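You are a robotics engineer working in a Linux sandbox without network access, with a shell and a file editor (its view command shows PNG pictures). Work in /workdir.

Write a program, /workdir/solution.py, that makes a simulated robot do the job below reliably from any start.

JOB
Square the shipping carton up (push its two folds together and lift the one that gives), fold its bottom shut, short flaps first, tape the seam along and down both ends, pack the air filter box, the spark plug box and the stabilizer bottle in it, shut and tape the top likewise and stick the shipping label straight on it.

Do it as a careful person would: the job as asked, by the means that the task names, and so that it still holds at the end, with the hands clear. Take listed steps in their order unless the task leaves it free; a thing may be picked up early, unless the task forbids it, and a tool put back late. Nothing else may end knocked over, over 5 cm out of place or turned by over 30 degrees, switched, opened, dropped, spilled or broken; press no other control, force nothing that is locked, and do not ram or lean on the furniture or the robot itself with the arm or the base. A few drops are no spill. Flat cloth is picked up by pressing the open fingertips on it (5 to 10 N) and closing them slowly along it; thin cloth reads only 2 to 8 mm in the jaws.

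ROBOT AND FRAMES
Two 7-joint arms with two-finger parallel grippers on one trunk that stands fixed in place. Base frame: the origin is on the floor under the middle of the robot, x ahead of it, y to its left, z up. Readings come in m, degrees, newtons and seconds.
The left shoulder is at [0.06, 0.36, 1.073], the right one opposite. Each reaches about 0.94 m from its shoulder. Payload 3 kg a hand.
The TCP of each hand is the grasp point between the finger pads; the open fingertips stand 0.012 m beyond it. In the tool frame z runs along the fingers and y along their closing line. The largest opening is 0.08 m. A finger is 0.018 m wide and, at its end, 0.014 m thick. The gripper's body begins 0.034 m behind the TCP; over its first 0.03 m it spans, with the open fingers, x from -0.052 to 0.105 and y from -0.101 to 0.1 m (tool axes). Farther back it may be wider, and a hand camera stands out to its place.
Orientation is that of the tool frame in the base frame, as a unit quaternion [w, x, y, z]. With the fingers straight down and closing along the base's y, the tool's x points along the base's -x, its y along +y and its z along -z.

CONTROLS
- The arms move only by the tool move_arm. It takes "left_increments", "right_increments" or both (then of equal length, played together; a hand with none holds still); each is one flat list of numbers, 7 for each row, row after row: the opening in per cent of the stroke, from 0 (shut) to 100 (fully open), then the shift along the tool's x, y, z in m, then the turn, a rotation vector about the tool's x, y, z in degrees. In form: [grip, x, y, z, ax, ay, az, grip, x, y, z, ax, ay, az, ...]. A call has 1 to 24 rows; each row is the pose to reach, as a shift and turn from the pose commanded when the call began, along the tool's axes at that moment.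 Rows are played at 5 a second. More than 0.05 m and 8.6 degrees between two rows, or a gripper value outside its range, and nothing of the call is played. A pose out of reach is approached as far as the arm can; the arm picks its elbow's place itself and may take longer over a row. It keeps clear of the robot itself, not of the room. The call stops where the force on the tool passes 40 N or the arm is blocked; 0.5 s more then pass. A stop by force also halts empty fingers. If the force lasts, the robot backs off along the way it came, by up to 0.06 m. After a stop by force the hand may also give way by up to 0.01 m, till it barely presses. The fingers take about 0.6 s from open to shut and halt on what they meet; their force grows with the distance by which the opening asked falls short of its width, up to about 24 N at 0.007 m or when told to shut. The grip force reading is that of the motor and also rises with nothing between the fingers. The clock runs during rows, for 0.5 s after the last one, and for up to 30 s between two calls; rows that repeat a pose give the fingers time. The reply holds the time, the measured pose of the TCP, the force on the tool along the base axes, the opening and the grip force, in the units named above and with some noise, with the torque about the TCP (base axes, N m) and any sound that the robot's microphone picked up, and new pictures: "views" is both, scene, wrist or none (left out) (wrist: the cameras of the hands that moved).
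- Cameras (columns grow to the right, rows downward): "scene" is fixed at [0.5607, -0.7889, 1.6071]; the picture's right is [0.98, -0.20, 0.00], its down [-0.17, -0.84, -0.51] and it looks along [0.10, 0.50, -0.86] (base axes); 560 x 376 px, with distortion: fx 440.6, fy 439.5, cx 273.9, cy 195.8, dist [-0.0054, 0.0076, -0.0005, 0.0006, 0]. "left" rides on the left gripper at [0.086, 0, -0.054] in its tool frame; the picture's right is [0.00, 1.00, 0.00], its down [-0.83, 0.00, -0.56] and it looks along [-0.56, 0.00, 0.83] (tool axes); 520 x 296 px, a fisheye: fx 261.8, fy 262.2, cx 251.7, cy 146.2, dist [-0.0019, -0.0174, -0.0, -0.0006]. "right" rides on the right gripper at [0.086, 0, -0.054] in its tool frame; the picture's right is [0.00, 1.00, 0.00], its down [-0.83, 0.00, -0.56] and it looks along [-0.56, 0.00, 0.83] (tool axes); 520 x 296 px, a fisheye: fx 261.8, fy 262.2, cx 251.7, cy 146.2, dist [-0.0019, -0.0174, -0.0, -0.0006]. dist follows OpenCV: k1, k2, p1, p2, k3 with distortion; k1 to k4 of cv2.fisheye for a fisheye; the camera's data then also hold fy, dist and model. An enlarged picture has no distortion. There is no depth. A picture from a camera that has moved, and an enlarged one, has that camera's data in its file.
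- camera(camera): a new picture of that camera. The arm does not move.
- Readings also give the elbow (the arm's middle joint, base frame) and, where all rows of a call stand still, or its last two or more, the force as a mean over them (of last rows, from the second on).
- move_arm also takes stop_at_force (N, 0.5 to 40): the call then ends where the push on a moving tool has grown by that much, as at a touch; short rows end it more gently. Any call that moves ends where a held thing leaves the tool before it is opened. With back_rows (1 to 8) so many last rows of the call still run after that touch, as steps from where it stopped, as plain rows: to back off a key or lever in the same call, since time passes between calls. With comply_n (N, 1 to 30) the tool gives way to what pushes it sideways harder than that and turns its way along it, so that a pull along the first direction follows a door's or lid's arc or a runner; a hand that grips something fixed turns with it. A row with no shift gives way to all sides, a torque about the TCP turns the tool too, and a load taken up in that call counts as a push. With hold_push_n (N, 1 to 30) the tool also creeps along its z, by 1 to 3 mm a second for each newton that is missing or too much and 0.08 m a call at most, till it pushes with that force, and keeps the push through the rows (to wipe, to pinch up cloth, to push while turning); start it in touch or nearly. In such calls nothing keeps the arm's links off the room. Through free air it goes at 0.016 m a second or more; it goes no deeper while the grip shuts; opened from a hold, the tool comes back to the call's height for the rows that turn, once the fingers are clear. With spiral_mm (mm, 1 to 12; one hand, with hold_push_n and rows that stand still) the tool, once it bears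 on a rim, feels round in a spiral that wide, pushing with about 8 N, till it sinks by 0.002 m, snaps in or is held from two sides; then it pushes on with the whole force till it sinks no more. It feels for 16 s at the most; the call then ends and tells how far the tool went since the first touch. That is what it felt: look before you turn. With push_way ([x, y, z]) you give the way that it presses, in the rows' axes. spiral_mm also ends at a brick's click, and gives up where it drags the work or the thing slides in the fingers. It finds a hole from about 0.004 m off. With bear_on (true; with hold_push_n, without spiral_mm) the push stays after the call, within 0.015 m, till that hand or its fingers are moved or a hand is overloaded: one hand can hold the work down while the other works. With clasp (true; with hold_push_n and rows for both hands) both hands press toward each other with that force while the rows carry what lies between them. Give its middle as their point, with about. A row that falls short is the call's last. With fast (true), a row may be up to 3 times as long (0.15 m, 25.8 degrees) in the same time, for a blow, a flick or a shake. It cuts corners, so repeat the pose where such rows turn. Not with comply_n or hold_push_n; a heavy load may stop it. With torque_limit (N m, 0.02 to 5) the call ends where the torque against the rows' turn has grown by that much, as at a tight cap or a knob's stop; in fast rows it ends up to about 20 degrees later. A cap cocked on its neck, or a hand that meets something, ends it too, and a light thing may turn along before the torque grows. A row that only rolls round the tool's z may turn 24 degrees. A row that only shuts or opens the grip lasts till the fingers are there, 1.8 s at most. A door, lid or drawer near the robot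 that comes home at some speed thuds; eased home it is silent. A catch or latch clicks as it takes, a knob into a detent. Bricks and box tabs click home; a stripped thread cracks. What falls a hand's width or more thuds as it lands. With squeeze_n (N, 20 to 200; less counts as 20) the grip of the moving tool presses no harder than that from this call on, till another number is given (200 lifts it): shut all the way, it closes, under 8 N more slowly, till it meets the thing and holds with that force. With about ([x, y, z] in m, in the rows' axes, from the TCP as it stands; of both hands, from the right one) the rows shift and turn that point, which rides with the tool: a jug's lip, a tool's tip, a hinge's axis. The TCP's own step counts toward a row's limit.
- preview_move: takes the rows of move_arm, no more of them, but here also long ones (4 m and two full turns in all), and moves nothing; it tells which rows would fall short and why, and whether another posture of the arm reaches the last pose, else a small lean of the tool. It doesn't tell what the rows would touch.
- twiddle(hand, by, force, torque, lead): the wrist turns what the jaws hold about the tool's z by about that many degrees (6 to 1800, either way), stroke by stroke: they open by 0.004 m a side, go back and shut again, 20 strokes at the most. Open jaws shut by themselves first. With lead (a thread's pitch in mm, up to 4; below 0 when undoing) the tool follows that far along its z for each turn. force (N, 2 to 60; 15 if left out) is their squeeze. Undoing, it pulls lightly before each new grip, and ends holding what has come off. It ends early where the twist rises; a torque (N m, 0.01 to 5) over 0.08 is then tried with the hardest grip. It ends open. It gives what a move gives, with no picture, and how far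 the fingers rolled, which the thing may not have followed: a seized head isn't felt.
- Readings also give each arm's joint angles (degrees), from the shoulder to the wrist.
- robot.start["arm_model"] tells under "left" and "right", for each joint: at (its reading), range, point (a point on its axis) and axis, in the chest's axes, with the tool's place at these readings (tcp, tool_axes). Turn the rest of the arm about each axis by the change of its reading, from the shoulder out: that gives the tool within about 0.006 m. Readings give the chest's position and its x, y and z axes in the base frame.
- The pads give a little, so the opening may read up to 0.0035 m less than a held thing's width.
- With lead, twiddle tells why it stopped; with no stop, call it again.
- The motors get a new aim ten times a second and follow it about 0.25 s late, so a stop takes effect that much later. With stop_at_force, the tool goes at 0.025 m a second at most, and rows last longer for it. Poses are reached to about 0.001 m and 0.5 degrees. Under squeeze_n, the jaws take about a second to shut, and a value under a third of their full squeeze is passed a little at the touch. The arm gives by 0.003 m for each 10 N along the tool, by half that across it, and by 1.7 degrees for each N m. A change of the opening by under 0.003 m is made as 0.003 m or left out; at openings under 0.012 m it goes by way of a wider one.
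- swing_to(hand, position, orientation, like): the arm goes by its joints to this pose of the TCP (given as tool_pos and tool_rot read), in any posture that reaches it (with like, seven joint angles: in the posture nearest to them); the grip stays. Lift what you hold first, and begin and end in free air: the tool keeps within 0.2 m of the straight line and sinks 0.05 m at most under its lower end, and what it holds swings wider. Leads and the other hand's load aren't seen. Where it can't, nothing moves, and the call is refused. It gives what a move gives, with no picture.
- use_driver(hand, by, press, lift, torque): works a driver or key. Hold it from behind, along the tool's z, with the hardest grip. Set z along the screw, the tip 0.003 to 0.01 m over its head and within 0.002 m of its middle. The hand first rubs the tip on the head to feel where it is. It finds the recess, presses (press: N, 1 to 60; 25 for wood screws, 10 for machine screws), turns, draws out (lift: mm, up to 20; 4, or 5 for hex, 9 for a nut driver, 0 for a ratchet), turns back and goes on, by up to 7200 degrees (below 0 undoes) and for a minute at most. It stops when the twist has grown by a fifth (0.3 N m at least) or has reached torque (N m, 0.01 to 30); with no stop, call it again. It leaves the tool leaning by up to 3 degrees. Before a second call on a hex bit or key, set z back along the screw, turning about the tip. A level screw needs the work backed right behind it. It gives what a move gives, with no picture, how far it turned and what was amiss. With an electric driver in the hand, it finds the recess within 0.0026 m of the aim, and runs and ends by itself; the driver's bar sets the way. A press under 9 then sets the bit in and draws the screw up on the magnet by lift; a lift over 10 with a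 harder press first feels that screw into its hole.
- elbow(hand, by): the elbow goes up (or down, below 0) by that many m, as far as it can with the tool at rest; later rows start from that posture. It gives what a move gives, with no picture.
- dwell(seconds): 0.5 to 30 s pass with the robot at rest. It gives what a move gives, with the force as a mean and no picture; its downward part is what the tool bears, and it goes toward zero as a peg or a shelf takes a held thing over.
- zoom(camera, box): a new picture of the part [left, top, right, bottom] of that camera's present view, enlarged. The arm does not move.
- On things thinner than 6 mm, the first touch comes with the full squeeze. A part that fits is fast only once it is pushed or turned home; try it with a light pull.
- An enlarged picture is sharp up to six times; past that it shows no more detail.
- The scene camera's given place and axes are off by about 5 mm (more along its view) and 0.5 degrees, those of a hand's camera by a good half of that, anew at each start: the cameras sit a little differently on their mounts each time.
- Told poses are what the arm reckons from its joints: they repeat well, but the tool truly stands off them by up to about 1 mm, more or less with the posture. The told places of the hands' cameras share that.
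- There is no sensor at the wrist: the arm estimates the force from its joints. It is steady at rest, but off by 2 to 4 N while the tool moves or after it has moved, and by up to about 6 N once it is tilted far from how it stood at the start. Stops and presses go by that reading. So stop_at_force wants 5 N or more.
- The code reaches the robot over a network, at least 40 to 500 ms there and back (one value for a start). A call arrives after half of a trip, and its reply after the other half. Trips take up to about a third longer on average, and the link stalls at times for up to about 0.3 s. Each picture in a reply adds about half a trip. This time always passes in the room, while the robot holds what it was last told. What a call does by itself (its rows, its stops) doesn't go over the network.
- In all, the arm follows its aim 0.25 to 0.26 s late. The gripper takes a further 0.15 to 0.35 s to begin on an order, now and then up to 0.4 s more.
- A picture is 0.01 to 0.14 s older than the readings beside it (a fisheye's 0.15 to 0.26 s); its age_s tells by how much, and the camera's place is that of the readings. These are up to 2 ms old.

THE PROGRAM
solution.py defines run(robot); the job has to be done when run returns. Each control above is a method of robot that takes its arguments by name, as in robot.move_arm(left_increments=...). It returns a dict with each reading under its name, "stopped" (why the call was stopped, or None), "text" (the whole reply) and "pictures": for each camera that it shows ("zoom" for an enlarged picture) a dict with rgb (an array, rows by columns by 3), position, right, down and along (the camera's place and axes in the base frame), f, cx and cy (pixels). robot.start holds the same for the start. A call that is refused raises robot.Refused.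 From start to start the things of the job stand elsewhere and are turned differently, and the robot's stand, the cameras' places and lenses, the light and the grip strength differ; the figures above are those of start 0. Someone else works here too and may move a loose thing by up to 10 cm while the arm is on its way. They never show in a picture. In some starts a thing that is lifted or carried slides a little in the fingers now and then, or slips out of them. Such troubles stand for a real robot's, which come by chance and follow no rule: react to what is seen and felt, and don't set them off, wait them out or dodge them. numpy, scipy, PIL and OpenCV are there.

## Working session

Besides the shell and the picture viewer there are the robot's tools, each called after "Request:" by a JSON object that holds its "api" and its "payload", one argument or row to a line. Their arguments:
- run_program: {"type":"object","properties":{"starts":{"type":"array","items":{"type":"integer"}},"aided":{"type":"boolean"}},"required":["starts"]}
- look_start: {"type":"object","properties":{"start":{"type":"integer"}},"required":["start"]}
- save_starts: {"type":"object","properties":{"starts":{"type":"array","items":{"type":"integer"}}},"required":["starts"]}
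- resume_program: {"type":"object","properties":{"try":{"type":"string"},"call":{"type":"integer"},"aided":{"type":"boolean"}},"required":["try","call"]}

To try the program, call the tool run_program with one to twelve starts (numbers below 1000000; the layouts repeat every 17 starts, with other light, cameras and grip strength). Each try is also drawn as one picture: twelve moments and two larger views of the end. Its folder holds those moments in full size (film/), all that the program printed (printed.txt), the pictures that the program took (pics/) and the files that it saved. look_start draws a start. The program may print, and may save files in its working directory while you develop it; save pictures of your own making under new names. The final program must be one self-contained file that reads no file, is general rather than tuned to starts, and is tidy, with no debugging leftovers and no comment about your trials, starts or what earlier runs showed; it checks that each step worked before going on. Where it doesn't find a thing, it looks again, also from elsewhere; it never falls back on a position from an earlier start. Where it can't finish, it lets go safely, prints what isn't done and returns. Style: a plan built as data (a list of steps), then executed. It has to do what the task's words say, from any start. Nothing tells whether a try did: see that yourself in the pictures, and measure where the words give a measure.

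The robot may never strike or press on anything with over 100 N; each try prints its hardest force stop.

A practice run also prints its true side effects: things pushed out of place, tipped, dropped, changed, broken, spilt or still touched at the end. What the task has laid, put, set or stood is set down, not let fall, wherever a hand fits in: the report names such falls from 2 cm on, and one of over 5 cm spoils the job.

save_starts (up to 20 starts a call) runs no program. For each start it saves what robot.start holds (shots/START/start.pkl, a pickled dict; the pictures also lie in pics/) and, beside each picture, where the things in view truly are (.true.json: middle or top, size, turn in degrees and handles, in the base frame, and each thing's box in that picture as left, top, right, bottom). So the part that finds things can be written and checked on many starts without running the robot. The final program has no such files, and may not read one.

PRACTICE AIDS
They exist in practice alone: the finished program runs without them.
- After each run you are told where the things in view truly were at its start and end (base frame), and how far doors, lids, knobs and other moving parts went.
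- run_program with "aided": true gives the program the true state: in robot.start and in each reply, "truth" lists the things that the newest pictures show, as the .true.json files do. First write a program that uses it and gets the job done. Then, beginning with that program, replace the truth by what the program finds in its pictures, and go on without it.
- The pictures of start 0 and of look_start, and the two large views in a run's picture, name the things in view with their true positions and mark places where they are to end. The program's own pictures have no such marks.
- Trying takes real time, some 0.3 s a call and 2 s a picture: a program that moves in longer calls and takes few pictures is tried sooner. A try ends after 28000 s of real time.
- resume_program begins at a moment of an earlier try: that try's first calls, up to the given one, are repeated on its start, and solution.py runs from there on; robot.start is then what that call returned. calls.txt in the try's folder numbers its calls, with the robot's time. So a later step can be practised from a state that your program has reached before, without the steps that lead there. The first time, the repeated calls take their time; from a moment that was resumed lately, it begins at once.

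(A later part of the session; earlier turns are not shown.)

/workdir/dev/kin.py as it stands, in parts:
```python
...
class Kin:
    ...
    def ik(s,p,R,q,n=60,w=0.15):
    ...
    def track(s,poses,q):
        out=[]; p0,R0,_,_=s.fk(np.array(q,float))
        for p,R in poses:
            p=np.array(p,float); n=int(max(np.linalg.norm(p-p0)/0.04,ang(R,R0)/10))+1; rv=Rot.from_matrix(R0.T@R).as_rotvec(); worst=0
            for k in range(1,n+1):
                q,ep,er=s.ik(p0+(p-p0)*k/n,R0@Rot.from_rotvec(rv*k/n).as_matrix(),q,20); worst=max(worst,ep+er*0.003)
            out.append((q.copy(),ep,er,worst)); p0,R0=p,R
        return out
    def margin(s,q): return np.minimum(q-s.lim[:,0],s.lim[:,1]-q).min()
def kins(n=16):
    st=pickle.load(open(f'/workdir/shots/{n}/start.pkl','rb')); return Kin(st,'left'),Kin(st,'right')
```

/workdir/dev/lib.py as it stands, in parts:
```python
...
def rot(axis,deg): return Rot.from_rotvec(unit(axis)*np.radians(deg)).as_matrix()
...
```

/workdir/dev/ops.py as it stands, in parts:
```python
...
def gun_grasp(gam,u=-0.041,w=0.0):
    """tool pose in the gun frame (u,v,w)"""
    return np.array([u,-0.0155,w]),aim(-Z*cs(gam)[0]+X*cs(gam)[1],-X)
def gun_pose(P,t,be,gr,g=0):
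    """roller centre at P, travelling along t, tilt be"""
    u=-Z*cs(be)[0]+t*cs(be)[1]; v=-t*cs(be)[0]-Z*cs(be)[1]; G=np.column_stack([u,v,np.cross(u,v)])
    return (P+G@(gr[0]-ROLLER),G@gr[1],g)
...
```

View /workdir/v/a.png

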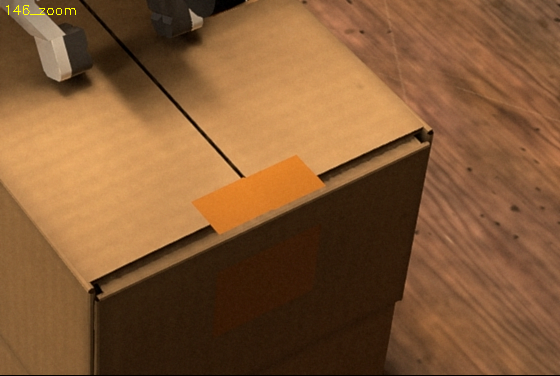

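```bash
cd /workdir
cat > /tmp/t.py <<'E'
import sys; sys.path.insert(0,'/workdir/dev')
from ops import *
from kin import *
KL,KR=kins(14); rng=np.random.default_rng(0)
def best(K,W,n=14):
    out=[]
    for i in range(n):
        q=K.q0 if i==0 else K.lim.mean(1)+rng.uniform(-.35,.35,7)*(K.lim[:,1]-K.lim[:,0])
        q,ep,er=K.ik(W[0][0],W[0][1],q,80)
        if ep>0.002 or er>1: continue
        tr=K.track([(w[0],w[1]) for w in W],q)
        out.append((round(max(t[1]+t[2]*.003 for t in tr)*300),-min(K.margin(t[0]) for t in tr),i,tr))
    if not out: return 'none'
    e,m,i,tr=min(out,key=lambda o:o[:3]); return f"{e/.3:4.0f}/{-m:3.0f} {tr[0][0].round()} {tr[-1][0].round()}"
if __name__=='__main__':
 for top in(0.85,):
  for cx,cy in((0.70,-0.22),(0.66,-0.28)):
   for yaw in(15,0,-15,-30):
    for gam in(0,20):
     for be0 in(-10,10):
      a=rot(Z,yaw)@X; t=-a; c=np.array([cx,cy,top]); gr=gun_grasp(gam)
      W=[gun_pose(c+t*s+Z*h,t,be,gr) for s,h,be in[(-.14,-.04,be0),(-.126,.012,be0),(0,.012,-20),(.126,.012,-55),(.126,-.045,-60),(.126,-.045,-40)]]
      print(top,cx,cy,yaw,gam,be0,best(KR,W,10))
E
cp /tmp/t.py dev/scan.py; time python /tmp/t.py
```

```text
0.85 0.7 -0.22 15 0 -10 none
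0.85 0.7 -0.22 15 0 10 none
0.85 0.7 -0.22 15 20 -10 none
0.85 0.7 -0.22 15 20 10 none
0.85 0.7 -0.22 0 0 -10    0/ 25 [ 11.  73. -39.  48. 123. 108.  58.] [ 40.  21. -51. 141.  89. 108. -16.]
0.85 0.7 -0.22 0 0 10 none
0.85 0.7 -0.22 0 20 -10    0/ 14 [ 16.  62. -38.  57. 102.  96.  56.] [ 50.  -1. -54. 151.  90.  72. -11.]
0.85 0.7 -0.22 0 20 10 none
0.85 0.7 -0.22 -15 0 -10    0/ 17 [ 17.  59. -38.  74. 121. 100.  49.] [ 41.  10. -40. 150. 107.  90. -17.]
0.85 0.7 -0.22 -15 0 10    0/ 17 [  6.  79. -40.  38. 130.  94.  82.] [ 39.  10. -38. 150. 107.  89. -17.]
0.85 0.7 -0.22 -15 20 -10    0/ 10 [-8. 45.  6. 78. 77. 65. 52.] [ -3.  -5.  13. 155. 118.  59. -15.]
0.85 0.7 -0.22 -15 20 10 none
0.85 0.7 -0.22 -30 0 -10    0/ 17 [ 15.  46. -30.  92. 121.  86.  40.] [ 33.   6. -19. 152. 132.  76. -22.]
0.85 0.7 -0.22 -30 0 10    0/ 24 [-43.  72.  61.  73.  50.  45.  69.] [-71.  58.  82. 145. 120.  31. -54.]
0.85 0.7 -0.22 -30 20 -10    3/  1 [-32.  42.  38.  93.  71.  39.  49.] [-44.  -5.  67. 151. 148.  49. -21.]
0.85 0.7 -0.22 -30 20 10    3/  1 [-16.  52.  13.  68.  71.  60.  78.] [-30.  -3.  54. 151. 148.  48. -23.]
0.85 0.66 -0.28 15 0 -10    0/ 17 [-17.  82.  38.  27.  48. 105.  65.] [-59.  24.  35. 131.  48.  99. -10.]
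0.85 0.66 -0.28 15 0 10 none
0.85 0.66 -0.28 15 20 -10    0/ 27 [ 15.  69. -52.  51. 109. 117.  53.] [ 49.  21. -74. 141.  70. 106. -19.]
0.85 0.66 -0.28 15 20 10 none
0.85 0.66 -0.28 0 0 -10    0/ 22 [  7.  62. -32.  64. 109. 113.  50.] [ 26.  16. -47. 144.  77. 108. -20.]
0.85 0.66 -0.28 0 0 10 none
0.85 0.66 -0.28 0 20 -10    0/ 10 [-37.  57.  46.  75.  37.  68.  60.] [-87. -15.  71. 156.  86.  90. -14.]
0.85 0.66 -0.28 0 20 10 none
0.85 0.66 -0.28 -15 0 -10    0/ 10 [  2.  48. -21.  83. 104.  98.  42.] [ 13.   4. -24. 156.  95.  90. -19.]
0.85 0.66 -0.28 -15 0 10    0/ 10 [-17.  62.   8.  58.  84.  85.  70.] [-24.   4.  13. 156.  94.  88. -20.]
0.85 0.66 -0.28 -15 20 -10    0/  4 [-8. 38. -3. 87. 80. 73. 47.] [ 86. -83. -85. 153. 113. -12. -57.]
0.85 0.66 -0.28 -15 20 10    0/ 10 [ 11.  69. -51.  54. 115. 101.  79.] [ 86. -82. -85. 152. 116. -12. -60.]
0.85 0.66 -0.28 -30 0 -10    0/ 15 [ 116.  -67. -110.  100.   52.   39.   42.] [ 93. -66. -94. 154. 109.  23. -50.]
0.85 0.66 -0.28 -30 0 10    0/  7 [-19.  49.   5.  80.  96.  76.  60.] [ -2.   0.   7. 160. 123.  79. -24.]
0.85 0.66 -0.28 -30 20 -10    0/  8 [ 26.  39. -46. 101. 108.  79.  46.] [ 85. -29. -73. 158. 142.  34. -47.]
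0.85 0.66 -0.28 -30 20 10    0/  7 [-14.  45.   0.  78.  80.  69.  72.] [ 85. -29. -73. 158. 142.  34. -47.]
real	0m7.331s
user	0m7.391s
sys	0m0.056s
```

```bash
cd /workdir; ls; ls dev; wc -l dev/*.py; cat solution.py
```

```text
dev
pics
runs
shots
solution.py
start0
v
__pycache__
geo.py
kin.py
lib.py
mont.py
ops.py
ortho.py
scan.py
   47 dev/geo.py
   34 dev/kin.py
  134 dev/lib.py
   13 dev/mont.py
   70 dev/ops.py
   16 dev/ortho.py
   23 dev/scan.py
  337 total
import sys,time; sys.path.insert(0,'/workdir/dev')
from ops import *
def run(robot):
    b=Bot(robot); b.grip={'left':45,'right':0}
    b.cmd['left']=straddle(np.array([0.6545,-0.2555,0.866]),rot(Z,-92)@X,0.0,90,30,.018,0.004)[:2]
    a=-Y; n=X; t=Y; c=np.array([0.6615,-0.247,0.866]); gr=gun_grasp(20,w=0.004)
    top=c+(0.0505+0.0033)*Z
    g=lambda s,h,be,d=0: gun_pose(top+s*t+h*Z+d*n,t,be,gr)
    for be in(5,25,45):
        b.move(right=g(-0.14,-0.045,be),step=0.01,hold=2); f0=b.force('right'); print('be',be,b.q('right'))
        for s in(-0.123,-0.120,-0.117,-0.114,-0.111):
            b.move(right=g(s,-0.045,be),step=0.003,hold=2); b.brief('right',f's {s}',f0)
            if (b.force('right')-f0)[1]<-4.5: break
        for h in(-0.035,-0.02):
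            b.move(right=g(s,h,be),step=0.003,hold=2); b.brief('right',f'h {h}',f0)
        b.move(right=g(-0.14,-0.02,be),step=0.01,hold=0)
    b.move(right=[g(-0.15,0.03,10),g(-0.10,0.12,0)],step=0.02,hold=2)
    b.look(top-0.11*t,0.07,b.cam('scene')); b.rep()
```

```bash
cd /workdir; cat dev/lib.py dev/ops.py
```

```text
import numpy as np, cv2
from scipy.spatial.transform import Rotation as Rot, Slerp
np.set_printoptions(precision=4, suppress=True, linewidth=160)
X,Y,Z=np.eye(3)
def unit(v): v=np.asarray(v,float); return v/np.linalg.norm(v)
def rot(axis,deg): return Rot.from_rotvec(unit(axis)*np.radians(deg)).as_matrix()
def q2R(q): return Rot.from_quat([q[1],q[2],q[3],q[0]]).as_matrix()
def R2q(R): q=Rot.from_matrix(R).as_quat(); return [float(q[3]),float(q[0]),float(q[1]),float(q[2])]
def aim(z,x):
    z=unit(z); x=np.asarray(x,float); x=unit(x-z*(x@z)); return np.column_stack([x,np.cross(z,x),z])
def ang(A,B): return np.degrees(np.linalg.norm(Rot.from_matrix(A.T@B).as_rotvec()))
DOWN=aim(-Z,-X)
def project(pic,P):
    d=np.atleast_2d(P)-pic['position']; c=np.stack([d@pic['right'],d@pic['down'],d@pic['along']],-1)
    f=pic['f']; fy=pic.get('fy',f); m=pic.get('model')
    if m=='fisheye':
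        r=np.hypot(c[...,0],c[...,1])+1e-12; th=np.arctan2(r,c[...,2]); k=pic['dist']
        td=th*(1+k[0]*th**2+k[1]*th**4+k[2]*th**6+k[3]*th**8); x=c[...,0]*td/r; y=c[...,1]*td/r
    else:
        x=c[...,0]/c[...,2]; y=c[...,1]/c[...,2]
        if m=='radial':
            k1,k2,p1,p2,k3=pic['dist']; r2=x*x+y*y; s=1+k1*r2+k2*r2**2+k3*r2**3
            x,y=x*s+2*p1*x*y+p2*(r2+2*x*x),y*s+p1*(r2+2*y*y)+2*p2*x*y
    return np.stack([f*x+pic['cx'],fy*y+pic['cy']],-1)
def ray(pic,uv):
    uv=np.atleast_2d(np.asarray(uv,float)); f=pic['f']; fy=pic.get('fy',f); m=pic.get('model')
    x=(uv[:,0]-pic['cx'])/f; y=(uv[:,1]-pic['cy'])/fy; z=np.ones_like(x)
    if m=='fisheye':
        td=np.hypot(x,y)+1e-12; th=td.copy(); k=pic['dist']
        for _ in range(12): th=td/(1+k[0]*th**2+k[1]*th**4+k[2]*th**6+k[3]*th**8)
        x,y,z=x/td*np.sin(th),y/td*np.sin(th),np.cos(th)
    elif m=='radial':
        k1,k2,p1,p2,k3=pic['dist']; x0,y0=x.copy(),y.copy()
        for _ in range(8):
            r2=x*x+y*y; s=1+k1*r2+k2*r2**2+k3*r2**3
            x,y=(x0-2*p1*x*y-p2*(r2+2*x*x))/s,(y0-p1*(r2+2*y*y)-2*p2*x*y)/s
    d=np.outer(x,pic['right'])+np.outer(y,pic['down'])+np.outer(z,pic['along'])
    return d/np.linalg.norm(d,axis=1,keepdims=True)
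def on_plane(pic,uv,p0,n=Z):
    if np.isscalar(p0): p0=Z*p0
    d=ray(pic,uv); t=((p0-pic['position'])@n)/(d@n); return pic['position']+d*t[:,None]
def loadpic(path):
    import json
    path=path.replace('.png','').replace('.json','')
    p={k:(np.array(v) if isinstance(v,list) else v) for k,v in json.load(open(path+'.json')).items()}
    p['rgb']=cv2.imread(path+'.png')[...,::-1].copy(); return p
def tri(obs):
    A=np.zeros((3,3)); b=np.zeros(3)
    for pic,uv in obs:
        d=ray(pic,uv)[0]; M=np.eye(3)-np.outer(d,d); A+=M; b+=M@pic['position']
    return np.linalg.solve(A,b)
class Bot:
    def __init__(s,robot):
        s.r=robot; s.last=robot.start; s.cmd={}; s.grip={}; s.truth={}; s.n=0; s.fresh={}
        for h in('left','right'):
            s.cmd[h]=s.pose(h); s.grip[h]=min(100,round(s.last[h+'_finger_gap']/0.0008)) if h+'_finger_gap' in s.last else 100
        s.take(robot.start)
    def take(s,r):
        if 'left_tool_pos' in r or 'right_tool_pos' in r: s.last={**s.last,**r}
        for l in r.get('text','').split('\n'):
            if l.startswith('heard') and r is not s.r.start: print('   **',l)
        t=r.get('truth')
        if t:
            if isinstance(t,dict): t=t.get('things',[])
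            s.fresh={x['name'].replace('shipping carton ',''):x for x in t}; s.truth.update(s.fresh)
        return r
    def pose(s,h): return np.array(s.last[h+'_tool_pos'],float),q2R(s.last[h+'_tool_rot'])
    def force(s,h): return np.array(s.last[h+'_ft_force'])
    def q(s,h): return np.array(s.last[h+'_joint angles'])
    def show(s,tag=''):
        o=f"{tag} t={s.last['clock']:.1f}"
        for h in('left','right'):
            p,R=s.pose(h); o+=f" | {h[0]} {p} e{np.linalg.norm(p-s.cmd[h][0])*1000:.0f}/{ang(R,s.cmd[h][1]):.0f} F{np.round(s.force(h),1)} g{s.last[h+'_finger_gap']*1000:.1f}"
        if s.last.get('stopped'): o+=' STOP '+str(s.last['stopped'])
        print(o)
    def play(s,paths,**kw):
        """paths: {hand: [(p,R,grip)...]} one entry per row"""
        n=max(len(v) for v in paths.values()); views=kw.pop('views','none')
        paths={h:v+[v[-1]]*(n-len(v)) for h,v in paths.items()}
        nc=-(-n//24); per=-(-n//nc)
        for a in range(0,n,per):
            args={}; bad=False
            for h,v in paths.items():
                p0,R0=s.cmd[h]; rows=[]
                for p,R,g in v[a:a+per]:
                    rows+=[float(g),*map(float,R0.T@(p-p0)),*map(float,np.degrees(Rot.from_matrix(R0.T@R).as_rotvec()))]
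                args[h+'_increments']=rows
            r=s.take(s.r.move_arm(**args,views=views if a+per>=n else 'none',**kw)); s.n+=1
            for h,v in paths.items():
                p,R,g=v[min(a+per,n)-1]; s.grip[h]=g; pm,Rm=s.pose(h)
                if r['stopped'] or 'hold_push_n' in kw or 'comply_n' in kw or np.linalg.norm(pm-p)>0.03 or ang(R,Rm)>8:
                    if not r['stopped']: print('  resync',h,pm-p,round(ang(R,Rm),1),r['text'].split('\n')[0][:200])
                    s.cmd[h]=(pm,Rm); bad=bad or not('hold_push_n' in kw or 'comply_n' in kw)
                else: s.cmd[h]=(p,R)
            if r['stopped'] or bad: break
        return r
    def move(s,left=None,right=None,step=0.04,turn=8,hold=0,**kw):
        """each: waypoint or list of waypoints (p,R,grip); None keeps"""
        W={h:(w if isinstance(w,list) else [w]) for h,w in(('left',left),('right',right)) if w is not None}
        m=max(len(w) for w in W.values()); cur={h:(*s.cmd[h],s.grip[h]) for h in W}; paths={h:[] for h in W}
        for i in range(m):
            nx={}
            for h,w in W.items():
                t=tuple(w[min(i,len(w)-1)]); t=t+(None,)*(3-len(t))
                nx[h]=tuple(c if v is None else (np.asarray(v,float) if j<2 else v) for j,(v,c) in enumerate(zip(t,cur[h])))
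            n=max(1,*[int(np.ceil(max(np.linalg.norm(nx[h][0]-cur[h][0])/step,ang(nx[h][1],cur[h][1])/turn)-1e-6)) for h in W])
            for h in W:
                rv=Rot.from_matrix(cur[h][1].T@nx[h][1]).as_rotvec()
                for k in range(1,n+1):
                    paths[h].append((cur[h][0]+(nx[h][0]-cur[h][0])*k/n,cur[h][1]@Rot.from_rotvec(rv*k/n).as_matrix(),nx[h][2]))
            cur=nx
        for h in W: paths[h]+=[paths[h][-1]]*hold
        return s.play(paths,**kw)
    def swing(s,h,p,R,like=None):
        kw={} if like is None else {'like':[float(v) for v in like]}
        r=s.take(s.r.swing_to(hand=h,position=[float(v) for v in p],orientation=R2q(R),**kw)); s.cmd[h]=(np.array(p,float),R) if not r['stopped'] else s.pose(h); return r
    def cam(s,c): return s.take(s.r.camera(camera=c))['pictures'][c]
    def zoom(s,c,box): return s.take(s.r.zoom(camera=c,box=[int(v) for v in box]))['pictures']['zoom']
    def look(s,P,rad,scene):
        uv=project(scene,P)[0]; k=scene['f']*rad/np.linalg.norm(np.asarray(P)-scene['position'])
        return s.zoom('scene',[max(0,uv[0]-1.49*k),max(0,uv[1]-k),min(560,uv[0]+1.49*k),min(376,uv[1]+k)])
    def dwell(s,t): return s.take(s.r.dwell(seconds=t))
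    def angles(s):
        return ' '.join(f"{''.join(w[0] for w in n.split())}={t['now']:.0f}" for n,t in sorted(s.fresh.items()) if 'now' in t)
    def rep(s,t=''):
        s.show(str(t)); c=s.fresh.get('shipping carton'); w=s.fresh.get('back wall')
        print('   ',s.angles(),*([c['centre'],c['yaw'],c['tilt']] if c else []),*(['bw',w['centre']] if w else []))
    def lookat(s,c,P,h=0.04,pic=None):
        pic=pic or s.cam(c); uv=project(pic,P)[0]; k=pic['f']*h/np.linalg.norm(P-pic['position']); H,W=pic['rgb'].shape[:2]
        return s.zoom(c,[max(0,uv[0]-k),max(0,uv[1]-k),min(W,uv[0]+k),min(H,uv[1]+k)])
    def tq(s,h): return np.array(s.last[h+'_ft_torque'])
    def brief(s,h,tag='',f0=0):
        p,R=s.pose(h); e=Rot.from_matrix(R@s.cmd[h][1].T).as_rotvec()
        print(tag,'e',np.round((p-s.cmd[h][0])*1000,1),np.round(np.degrees(e),1),'F',np.round(s.force(h)-f0,1),'T',s.tq(h),'g',round(s.last[h+'_finger_gap']*1000,1),s.last.get('stopped') or '')
from lib import *
HA,HN=0.1133,0.0783
def cs(d): return np.cos(np.radians(d)),np.sin(np.radians(d))
def tip(c0,M0,c1,off,w0,p=25,sq=0.0,lo=0.1265,hi=0.1265,g=50):
    a=M0[:,0]; n=np.cross(Z,a); W={-1:[],1:[]};C=[]; cp,sp=cs(p)
    K=[0,*np.linspace(0,90,14),90]
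    for k,ph in enumerate(K):
        Q=rot(-a,ph); M=Q@M0; c=c0+(c1-c0)*ph/90
        low=abs(M[2,1])*HN+abs(M[2,2])*(lo if M[2,2]>0 else hi); c=np.array([c[0],c[1],0.74+low+(0.012 if 0<k<len(K)-1 else 0)])
        w=Q@(Z*cs(w0)[0]+n*cs(w0)[1]); P=c+M@off
        for s in W:
            R=aim(-s*a*cp-w*sp,w); W[s].append((P+s*a*(HA-sq)-R@np.array([0.009,0,0.0123]),R,g))
        C.append((c,M))
    return W[-1],W[1],C
def sh(w,d): return (w[0]+d,*w[1:])
def do_tip(b,c0,M0,c1,off,w0,**k):
    a=M0[:,0]; L,R,C=tip(c0,M0,c1,off,w0,sq=0.004,**k)
    b.move(left=[sh(L[0],-0.03*a+0.12*Z),sh(L[0],-0.02*a)],right=[sh(R[0],0.03*a+0.12*Z),sh(R[0],0.02*a)],hold=1); b.show('pre')
    b.move(left=L[0],right=R[0],step=0.006,hold=2,views='scene'); b.rep('clasp')
    b.move(left=L[1],right=R[1],step=0.006,hold=2,views='scene'); b.rep('lift')
    b.move(left=L[2:8],right=R[2:8],step=0.01,turn=4,hold=0,views='scene'); b.rep('half')
    b.move(left=L[8:],right=R[8:],step=0.006,turn=4,hold=2,views='scene'); b.rep('down')
    b.move(left=[sh(L[-1],-0.02*a),sh(L[-1],-0.04*a+0.15*Z)],right=[sh(R[-1],0.02*a),sh(R[-1],0.04*a+0.15*Z)],step=0.02,hold=1,views='both'); b.rep('free')
def tipbox(g,side):
    return np.array([(x,side*(g*0.0004+y),z) for x in(-.009,.009) for y in(0,.014) for z in(0.0123,0.0)])
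def touch(R,pts,P,m):
    """TCP so that the lowest of pts along m lies at P (mean of the ties)"""
    W=pts@R.T; h=W@m; w=np.exp(-(h-h.min())/0.001); q=(W*w[:,None]).sum(0)/w.sum(); q=q+m*(h.min()-q@m)
    return P-q
def short_path(c,a,s,ths,rs,lams,dn=0.0,g=100,xs=-1):
    o=s*a; n=np.cross(Z,a); H=c+0.11*o+0.0445*Z+dn*n; W=[]
    for th,r,lam in zip(ths,rs,lams):
        d=Z*cs(th)[0]-o*cs(th)[1]; m=o*cs(th)[0]+Z*cs(th)[1]
        R=aim(-(Z*cs(lam)[0]+o*cs(lam)[1]),xs*n); side=np.sign(R[:,1]@-o)
        W.append((touch(R,tipbox(g,side),H+r*d+0.0033*m,m),R,g))
    return W
def long_path(c,a,s,ths,rs,lams,da=0.0,g=100,xs=1):
    n=np.cross(Z,a); o=s*n; H=c+0.075*o+0.0505*Z+da*a; W=[]
    pts=np.vstack([tipbox(g,1),tipbox(g,-1)])
    for th,r,lam in zip(ths,rs,lams):
        d=Z*cs(th)[0]-o*cs(th)[1]; m=o*cs(th)[0]+Z*cs(th)[1]
        R=aim(-(Z*cs(lam)[0]+o*cs(lam)[1]),xs*o)
        W.append((touch(R,pts,H+r*d+0.0033*m,m),R,g))
    return W
def carry(c0,y0,c1,y1,p=13,sq=0.004,g=50,w=0,up=0.012,dz=0.0):
    L=[];R=[]; cp,sp=cs(p); K=[0,*np.linspace(0,1,8),1]
    for k,f in enumerate(K):
        a=rot(Z,y0+(y1-y0)*f)@X; n=np.cross(Z,a); P=c0+(c1-c0)*f+Z*(dz+(up if 0<k<len(K)-1 else 0)); ww=Z*cs(w)[0]+n*cs(w)[1]
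        for s,W in((-1,L),(1,R)):
            M=aim(-s*a*cp-ww*sp,ww); W.append((P+s*a*(HA-sq)-M@np.array([0.009,0,0.0123]),M,g))
    return L,R
def pinch_path(c,a,sn,sa,ths,r=0.06,p=25,depth=0.006,g=0,xs=1):
    """long flap on side sn pinched at its end sa"""
    n=np.cross(Z,a); o=sn*n; e=sa*a; H=c+0.075*o+0.0505*Z+(0.107-depth)*e; W=[]
    for th in ths:
        d=Z*cs(th)[0]-o*cs(th)[1]; m=o*cs(th)[0]+Z*cs(th)[1]
        W.append((H+r*d+0.00165*m,aim(-e*cs(p)[0]-d*cs(p)[1],xs*d),g))
    return W
ROLLER=np.array([0.143,-0.053,0.0]); BLADE=np.array([0.1316,-0.026,0.0])
def gun_grasp(gam,u=-0.041,w=0.0):
    """tool pose in the gun frame (u,v,w)"""
    return np.array([u,-0.0155,w]),aim(-Z*cs(gam)[0]+X*cs(gam)[1],-X)
def gun_pose(P,t,be,gr,g=0):
    """roller centre at P, travelling along t, tilt be"""
    u=-Z*cs(be)[0]+t*cs(be)[1]; v=-t*cs(be)[0]-Z*cs(be)[1]; G=np.column_stack([u,v,np.cross(u,v)])
    return (P+G@(gr[0]-ROLLER),G@gr[1],g)
def straddle(c,a,s,th,lam,half,press=0.0):
    t=-a; R=aim(-(Z*cs(lam)[0]+t*cs(lam)[1]),t); ct,st=cs(th)
    z=0.0505+((0.075-half)*ct+0.0033)/st-press
    return (c+s*t+z*Z-R@np.array([0.009,0,0.0123]),R,half/0.0004)
```

```bash
cd /workdir; cat dev/kin.py dev/scan.py dev/geo.py dev/mont.py; cat runs/029_start14/calls.txt | tail -20
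```

```text
from lib import *
import pickle
def _rm(a,t):
    x,y,z=a; K=np.array([[0,-z,y],[z,0,-x],[-y,x,0]]); return np.eye(3)+np.sin(t)*K+(1-np.cos(t))*K@K
class Kin:
    def __init__(s,start,h):
        m=start['arm_model'][h]; s.h=h; s.q0=np.array(m['at']); s.lim=np.array(m['range']); o=np.array(start['chest position'])
        s.P=np.array(m['point'])+o; s.A=np.array([unit(a) for a in m['axis']]); s.t=np.array(m['tcp'])+o; s.R=np.array(m['tool_axes']).T
    def fk(s,q):
        R=np.eye(3); t=np.zeros(3); P=[];A=[]
        for p,a,d in zip(s.P,s.A,np.radians(q-s.q0)):
            P.append(R@p+t); A.append(R@a); M=_rm(a,d); t=R@(p-M@p)+t; R=R@M
        return R@s.t+t,R@s.R,np.array(P),np.array(A)
    def ik(s,p,R,q,n=60,w=0.15):
        q=np.array(q,float); mid=s.lim.mean(1); half=(s.lim[:,1]-s.lim[:,0])/2
        for i in range(n):
            t,M,P,A=s.fk(q); e=np.r_[p-t,0.3*Rot.from_matrix(R@M.T).as_rotvec()]
            if np.linalg.norm(e)<2e-4 and i>3: break
            J=np.vstack([np.cross(A,t-P).T,0.3*A.T]); u=(q-mid)/half
            W=np.diag(1/(1+ (np.abs(u)>0.8)*((np.abs(u)-0.8)*25)**2))
            Ji=W@J.T@np.linalg.inv(J@W@J.T+1e-4*np.eye(6)); d=Ji@e+(np.eye(7)-Ji@J)@(-w*u**7)
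            d*=min(1,0.25/(np.abs(d).max()+1e-9)); q=np.clip(q+np.degrees(d),s.lim[:,0]+1,s.lim[:,1]-1)
        t,M,_,_=s.fk(q); return q,np.linalg.norm(p-t),ang(R,M)
    def track(s,poses,q):
        out=[]; p0,R0,_,_=s.fk(np.array(q,float))
        for p,R in poses:
            p=np.array(p,float); n=int(max(np.linalg.norm(p-p0)/0.04,ang(R,R0)/10))+1; rv=Rot.from_matrix(R0.T@R).as_rotvec(); worst=0
            for k in range(1,n+1):
                q,ep,er=s.ik(p0+(p-p0)*k/n,R0@Rot.from_rotvec(rv*k/n).as_matrix(),q,20); worst=max(worst,ep+er*0.003)
            out.append((q.copy(),ep,er,worst)); p0,R0=p,R
        return out
    def margin(s,q): return np.minimum(q-s.lim[:,0],s.lim[:,1]-q).min()
def kins(n=16):
    st=pickle.load(open(f'/workdir/shots/{n}/start.pkl','rb')); return Kin(st,'left'),Kin(st,'right')
import sys; sys.path.insert(0,'/workdir/dev')
from ops import *
from kin import *
KL,KR=kins(14); rng=np.random.default_rng(0)
def best(K,W,n=14):
    out=[]
    for i in range(n):
        q=K.q0 if i==0 else K.lim.mean(1)+rng.uniform(-.35,.35,7)*(K.lim[:,1]-K.lim[:,0])
        q,ep,er=K.ik(W[0][0],W[0][1],q,80)
        if ep>0.002 or er>1: continue
        tr=K.track([(w[0],w[1]) for w in W],q)
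        out.append((round(max(t[1]+t[2]*.003 for t in tr)*300),-min(K.margin(t[0]) for t in tr),i,tr))
    if not out: return 'none'
    e,m,i,tr=min(out,key=lambda o:o[:3]); return f"{e/.3:4.0f}/{-m:3.0f} {tr[0][0].round()} {tr[-1][0].round()}"
if __name__=='__main__':
 for top in(0.85,):
  for cx,cy in((0.70,-0.22),(0.66,-0.28)):
   for yaw in(15,0,-15,-30):
    for gam in(0,20):
     for be0 in(-10,10):
      a=rot(Z,yaw)@X; t=-a; c=np.array([cx,cy,top]); gr=gun_grasp(gam)
      W=[gun_pose(c+t*s+Z*h,t,be,gr) for s,h,be in[(-.14,-.04,be0),(-.126,.012,be0),(0,.012,-20),(.126,.012,-55),(.126,-.045,-60),(.126,-.045,-40)]]
      print(top,cx,cy,yaw,gam,be0,best(KR,W,10))
from lib import *
def _hull(c0,c1,n=0.008):
    """sample the surface of a frustum between two rectangles (x0,x1,y0,y1,z)"""
    P=[]; nz=max(2,int(abs(c1[4]-c0[4])/n)+2)
    for k,s in enumerate(np.linspace(0,1,nz)):
        x0,x1,y0,y1,z=np.array(c0)*(1-s)+np.array(c1)*s
        xs=np.linspace(x0,x1,max(2,int((x1-x0)/n)+2)); ys=np.linspace(y0,y1,max(2,int((y1-y0)/n)+2))
        for i,x in enumerate(xs):
            for j,y in enumerate(ys):
                if k in(0,nz-1) or i in(0,len(xs)-1) or j in(0,len(ys)-1): P.append((x,y,z))
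    return np.array(P)
_c={}
def hand(grip):
    if grip in _c: return _c[grip]
    g=grip*0.0004; parts={}
    f=np.vstack([_hull((-.009,.009,g,g+.014,.0123),(-.009,.009,g,g+.014,-.006),0.003)])
    k=np.vstack([_hull((-.009,.009,g+.008,g+.014,-.006),(-.0105,.0105,g+.012,g+.026,-.024),0.004),_hull((-.0105,.0105,g+.012,g+.026,-.024),(-.0105,.0105,g+.012,g+.026,-.034),0.004)])
    parts['tip']=np.vstack([f,f*[1,-1,1]]); parts['finger']=np.vstack([k,k*[1,-1,1]])
    parts['body']=np.vstack([_hull((-.016,.016,-.096,.096,-.034),(-.021,.021,-.102,.102,-.05),0.005),_hull((-.021,.021,-.102,.102,-.05),(-.027,.027,-.1,.1,-.11)),_hull((-.03,.03,-.1,.1,-.11),(-.03,.03,-.1,.1,-.15))])
    parts['box']=_hull((-.052,-.028,-.04,.04,-.042),(-.052,-.028,-.04,.04,-.085))
    cube=_hull((-.013,.013,-.013,.013,.013),(-.013,.013,-.013,.013,-.013),0.005)@rot(Y,-34).T+[.093,0,-.065]
    parts['cam']=np.vstack([cube,np.linspace([.03,0,-.092],[.09,0,-.066],10)])
    t=np.linspace(0,2*np.pi,24,endpoint=False)
    parts['wrist']=np.array([(.047*np.cos(a),.047*np.sin(a),z) for a in t for z in np.arange(-.11,-.26,-.01)])
    _c[grip]=parts; return parts
def sd(P,box):
    c,R,h=box; d=np.abs((P-c)@R)-h
    return np.linalg.norm(np.maximum(d,0),axis=1)+np.minimum(d.max(1),0)
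def clear(pose,boxes,table=0.74):
    p,R,g=pose; out={}
    for k,P in hand(g).items():
        W=P@R.T+p; best=((W[:,2]-table).min(),'table')
        for n,b in boxes.items(): best=min(best,(sd(W,b).min(),n))
        out[k]=best
    return out
def fmt(c): return ' '.join(f'{k}:{v[0]*1000:.0f}({v[1]})' for k,v in c.items())
def carton(c,M,up=(0,0,0,0),dn=(0,0,0,0)):
    """c centre of the walls' box, M columns a,n,up; flap angles: -a,+a,-n,+n"""
    a,n,u=M.T; t=0.0033; B={}
    for s in(-1,1):
        B[f'wa{s}']=(c+s*(0.11+t/2)*a,M,np.array([t/2,0.075,0.0445])); B[f'wn{s}']=(c+s*(0.075+t/2)*n,M,np.array([0.11,t/2,0.0505]))
    for e,A,tag in((1,up,'U'),(-1,dn,'D')):
        if A is None: continue
        for i,(o,w,hd,hw,hz,L) in enumerate([(-a,n,.11,.072,.0445,.078),(a,n,.11,.072,.0445,.078),(-n,a,.075,.107,.0505,.076),(n,a,.075,.107,.0505,.076)]):
            th=np.radians(A[i]); d=e*u*np.cos(th)-o*np.sin(th); m=o*np.cos(th)+e*u*np.sin(th)
            B[f'{tag}{i}']=(c+hd*o+e*hz*u+d*L/2+m*t/2,np.column_stack([d,m,w]),np.array([L/2,t/2,hw]))
    return B
import sys,glob,cv2,numpy as np
# mont.py run pattern [cols] [width] [from] [to]
run=glob.glob(f'/workdir/runs/{sys.argv[1]}*')[0]; pat=sys.argv[2] if len(sys.argv)>2 else ''
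cols=int(sys.argv[3]) if len(sys.argv)>3 else 3; w=int(sys.argv[4]) if len(sys.argv)>4 else 560
fs=sorted(f for p in pat.split(',') for f in glob.glob(f'{run}/pics/*{p}*.png')) if pat!='film' else sorted(glob.glob(f'{run}/film/*.png'))
fs=fs[int(sys.argv[5]) if len(sys.argv)>5 else 0:int(sys.argv[6]) if len(sys.argv)>6 else None]
h=w*376//560; ims=[]
for f in fs:
    im=cv2.imread(f); k=min(w/im.shape[1],h/im.shape[0]); im=cv2.resize(im,None,fx=k,fy=k,interpolation=cv2.INTER_AREA if k<1 else cv2.INTER_CUBIC)[:h,:w]
    g=np.percentile(im,97); im=np.clip(im*min(2.0,max(1,215/max(g,1))),0,255).astype(np.uint8)
    o=np.zeros((h,w,3),np.uint8); o[:im.shape[0],:im.shape[1]]=im; cv2.putText(o,f.split('/')[-1][:-4],(3,14),0,0.45,(0,255,255),1); ims.append(o)
while len(ims)%cols: ims.append(np.zeros((h,w,3),np.uint8))
cv2.imwrite('/workdir/v/a.png',np.vstack([np.hstack(ims[i:i+cols]) for i in range(0,len(ims),cols)])); print(len(fs))
39 78.4 s move_arm
40 80.7 s move_arm
41 83.7 s move_arm
42 85.3 s move_arm
43 86.5 s move_arm
44 87.7 s move_arm
45 90.2 s move_arm
46 93.8 s move_arm
47 95.0 s move_arm
48 96.2 s move_arm
49 97.4 s move_arm
50 113.1 s dwell
51 115.6 s move_arm
52 119.3 s move_arm
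53 121.2 s move_arm
54 122.7 s move_arm
55 124.2 s move_arm
56 126.0 s move_arm
57 127.9 s move_arm
58 129.6 s move_arm
```

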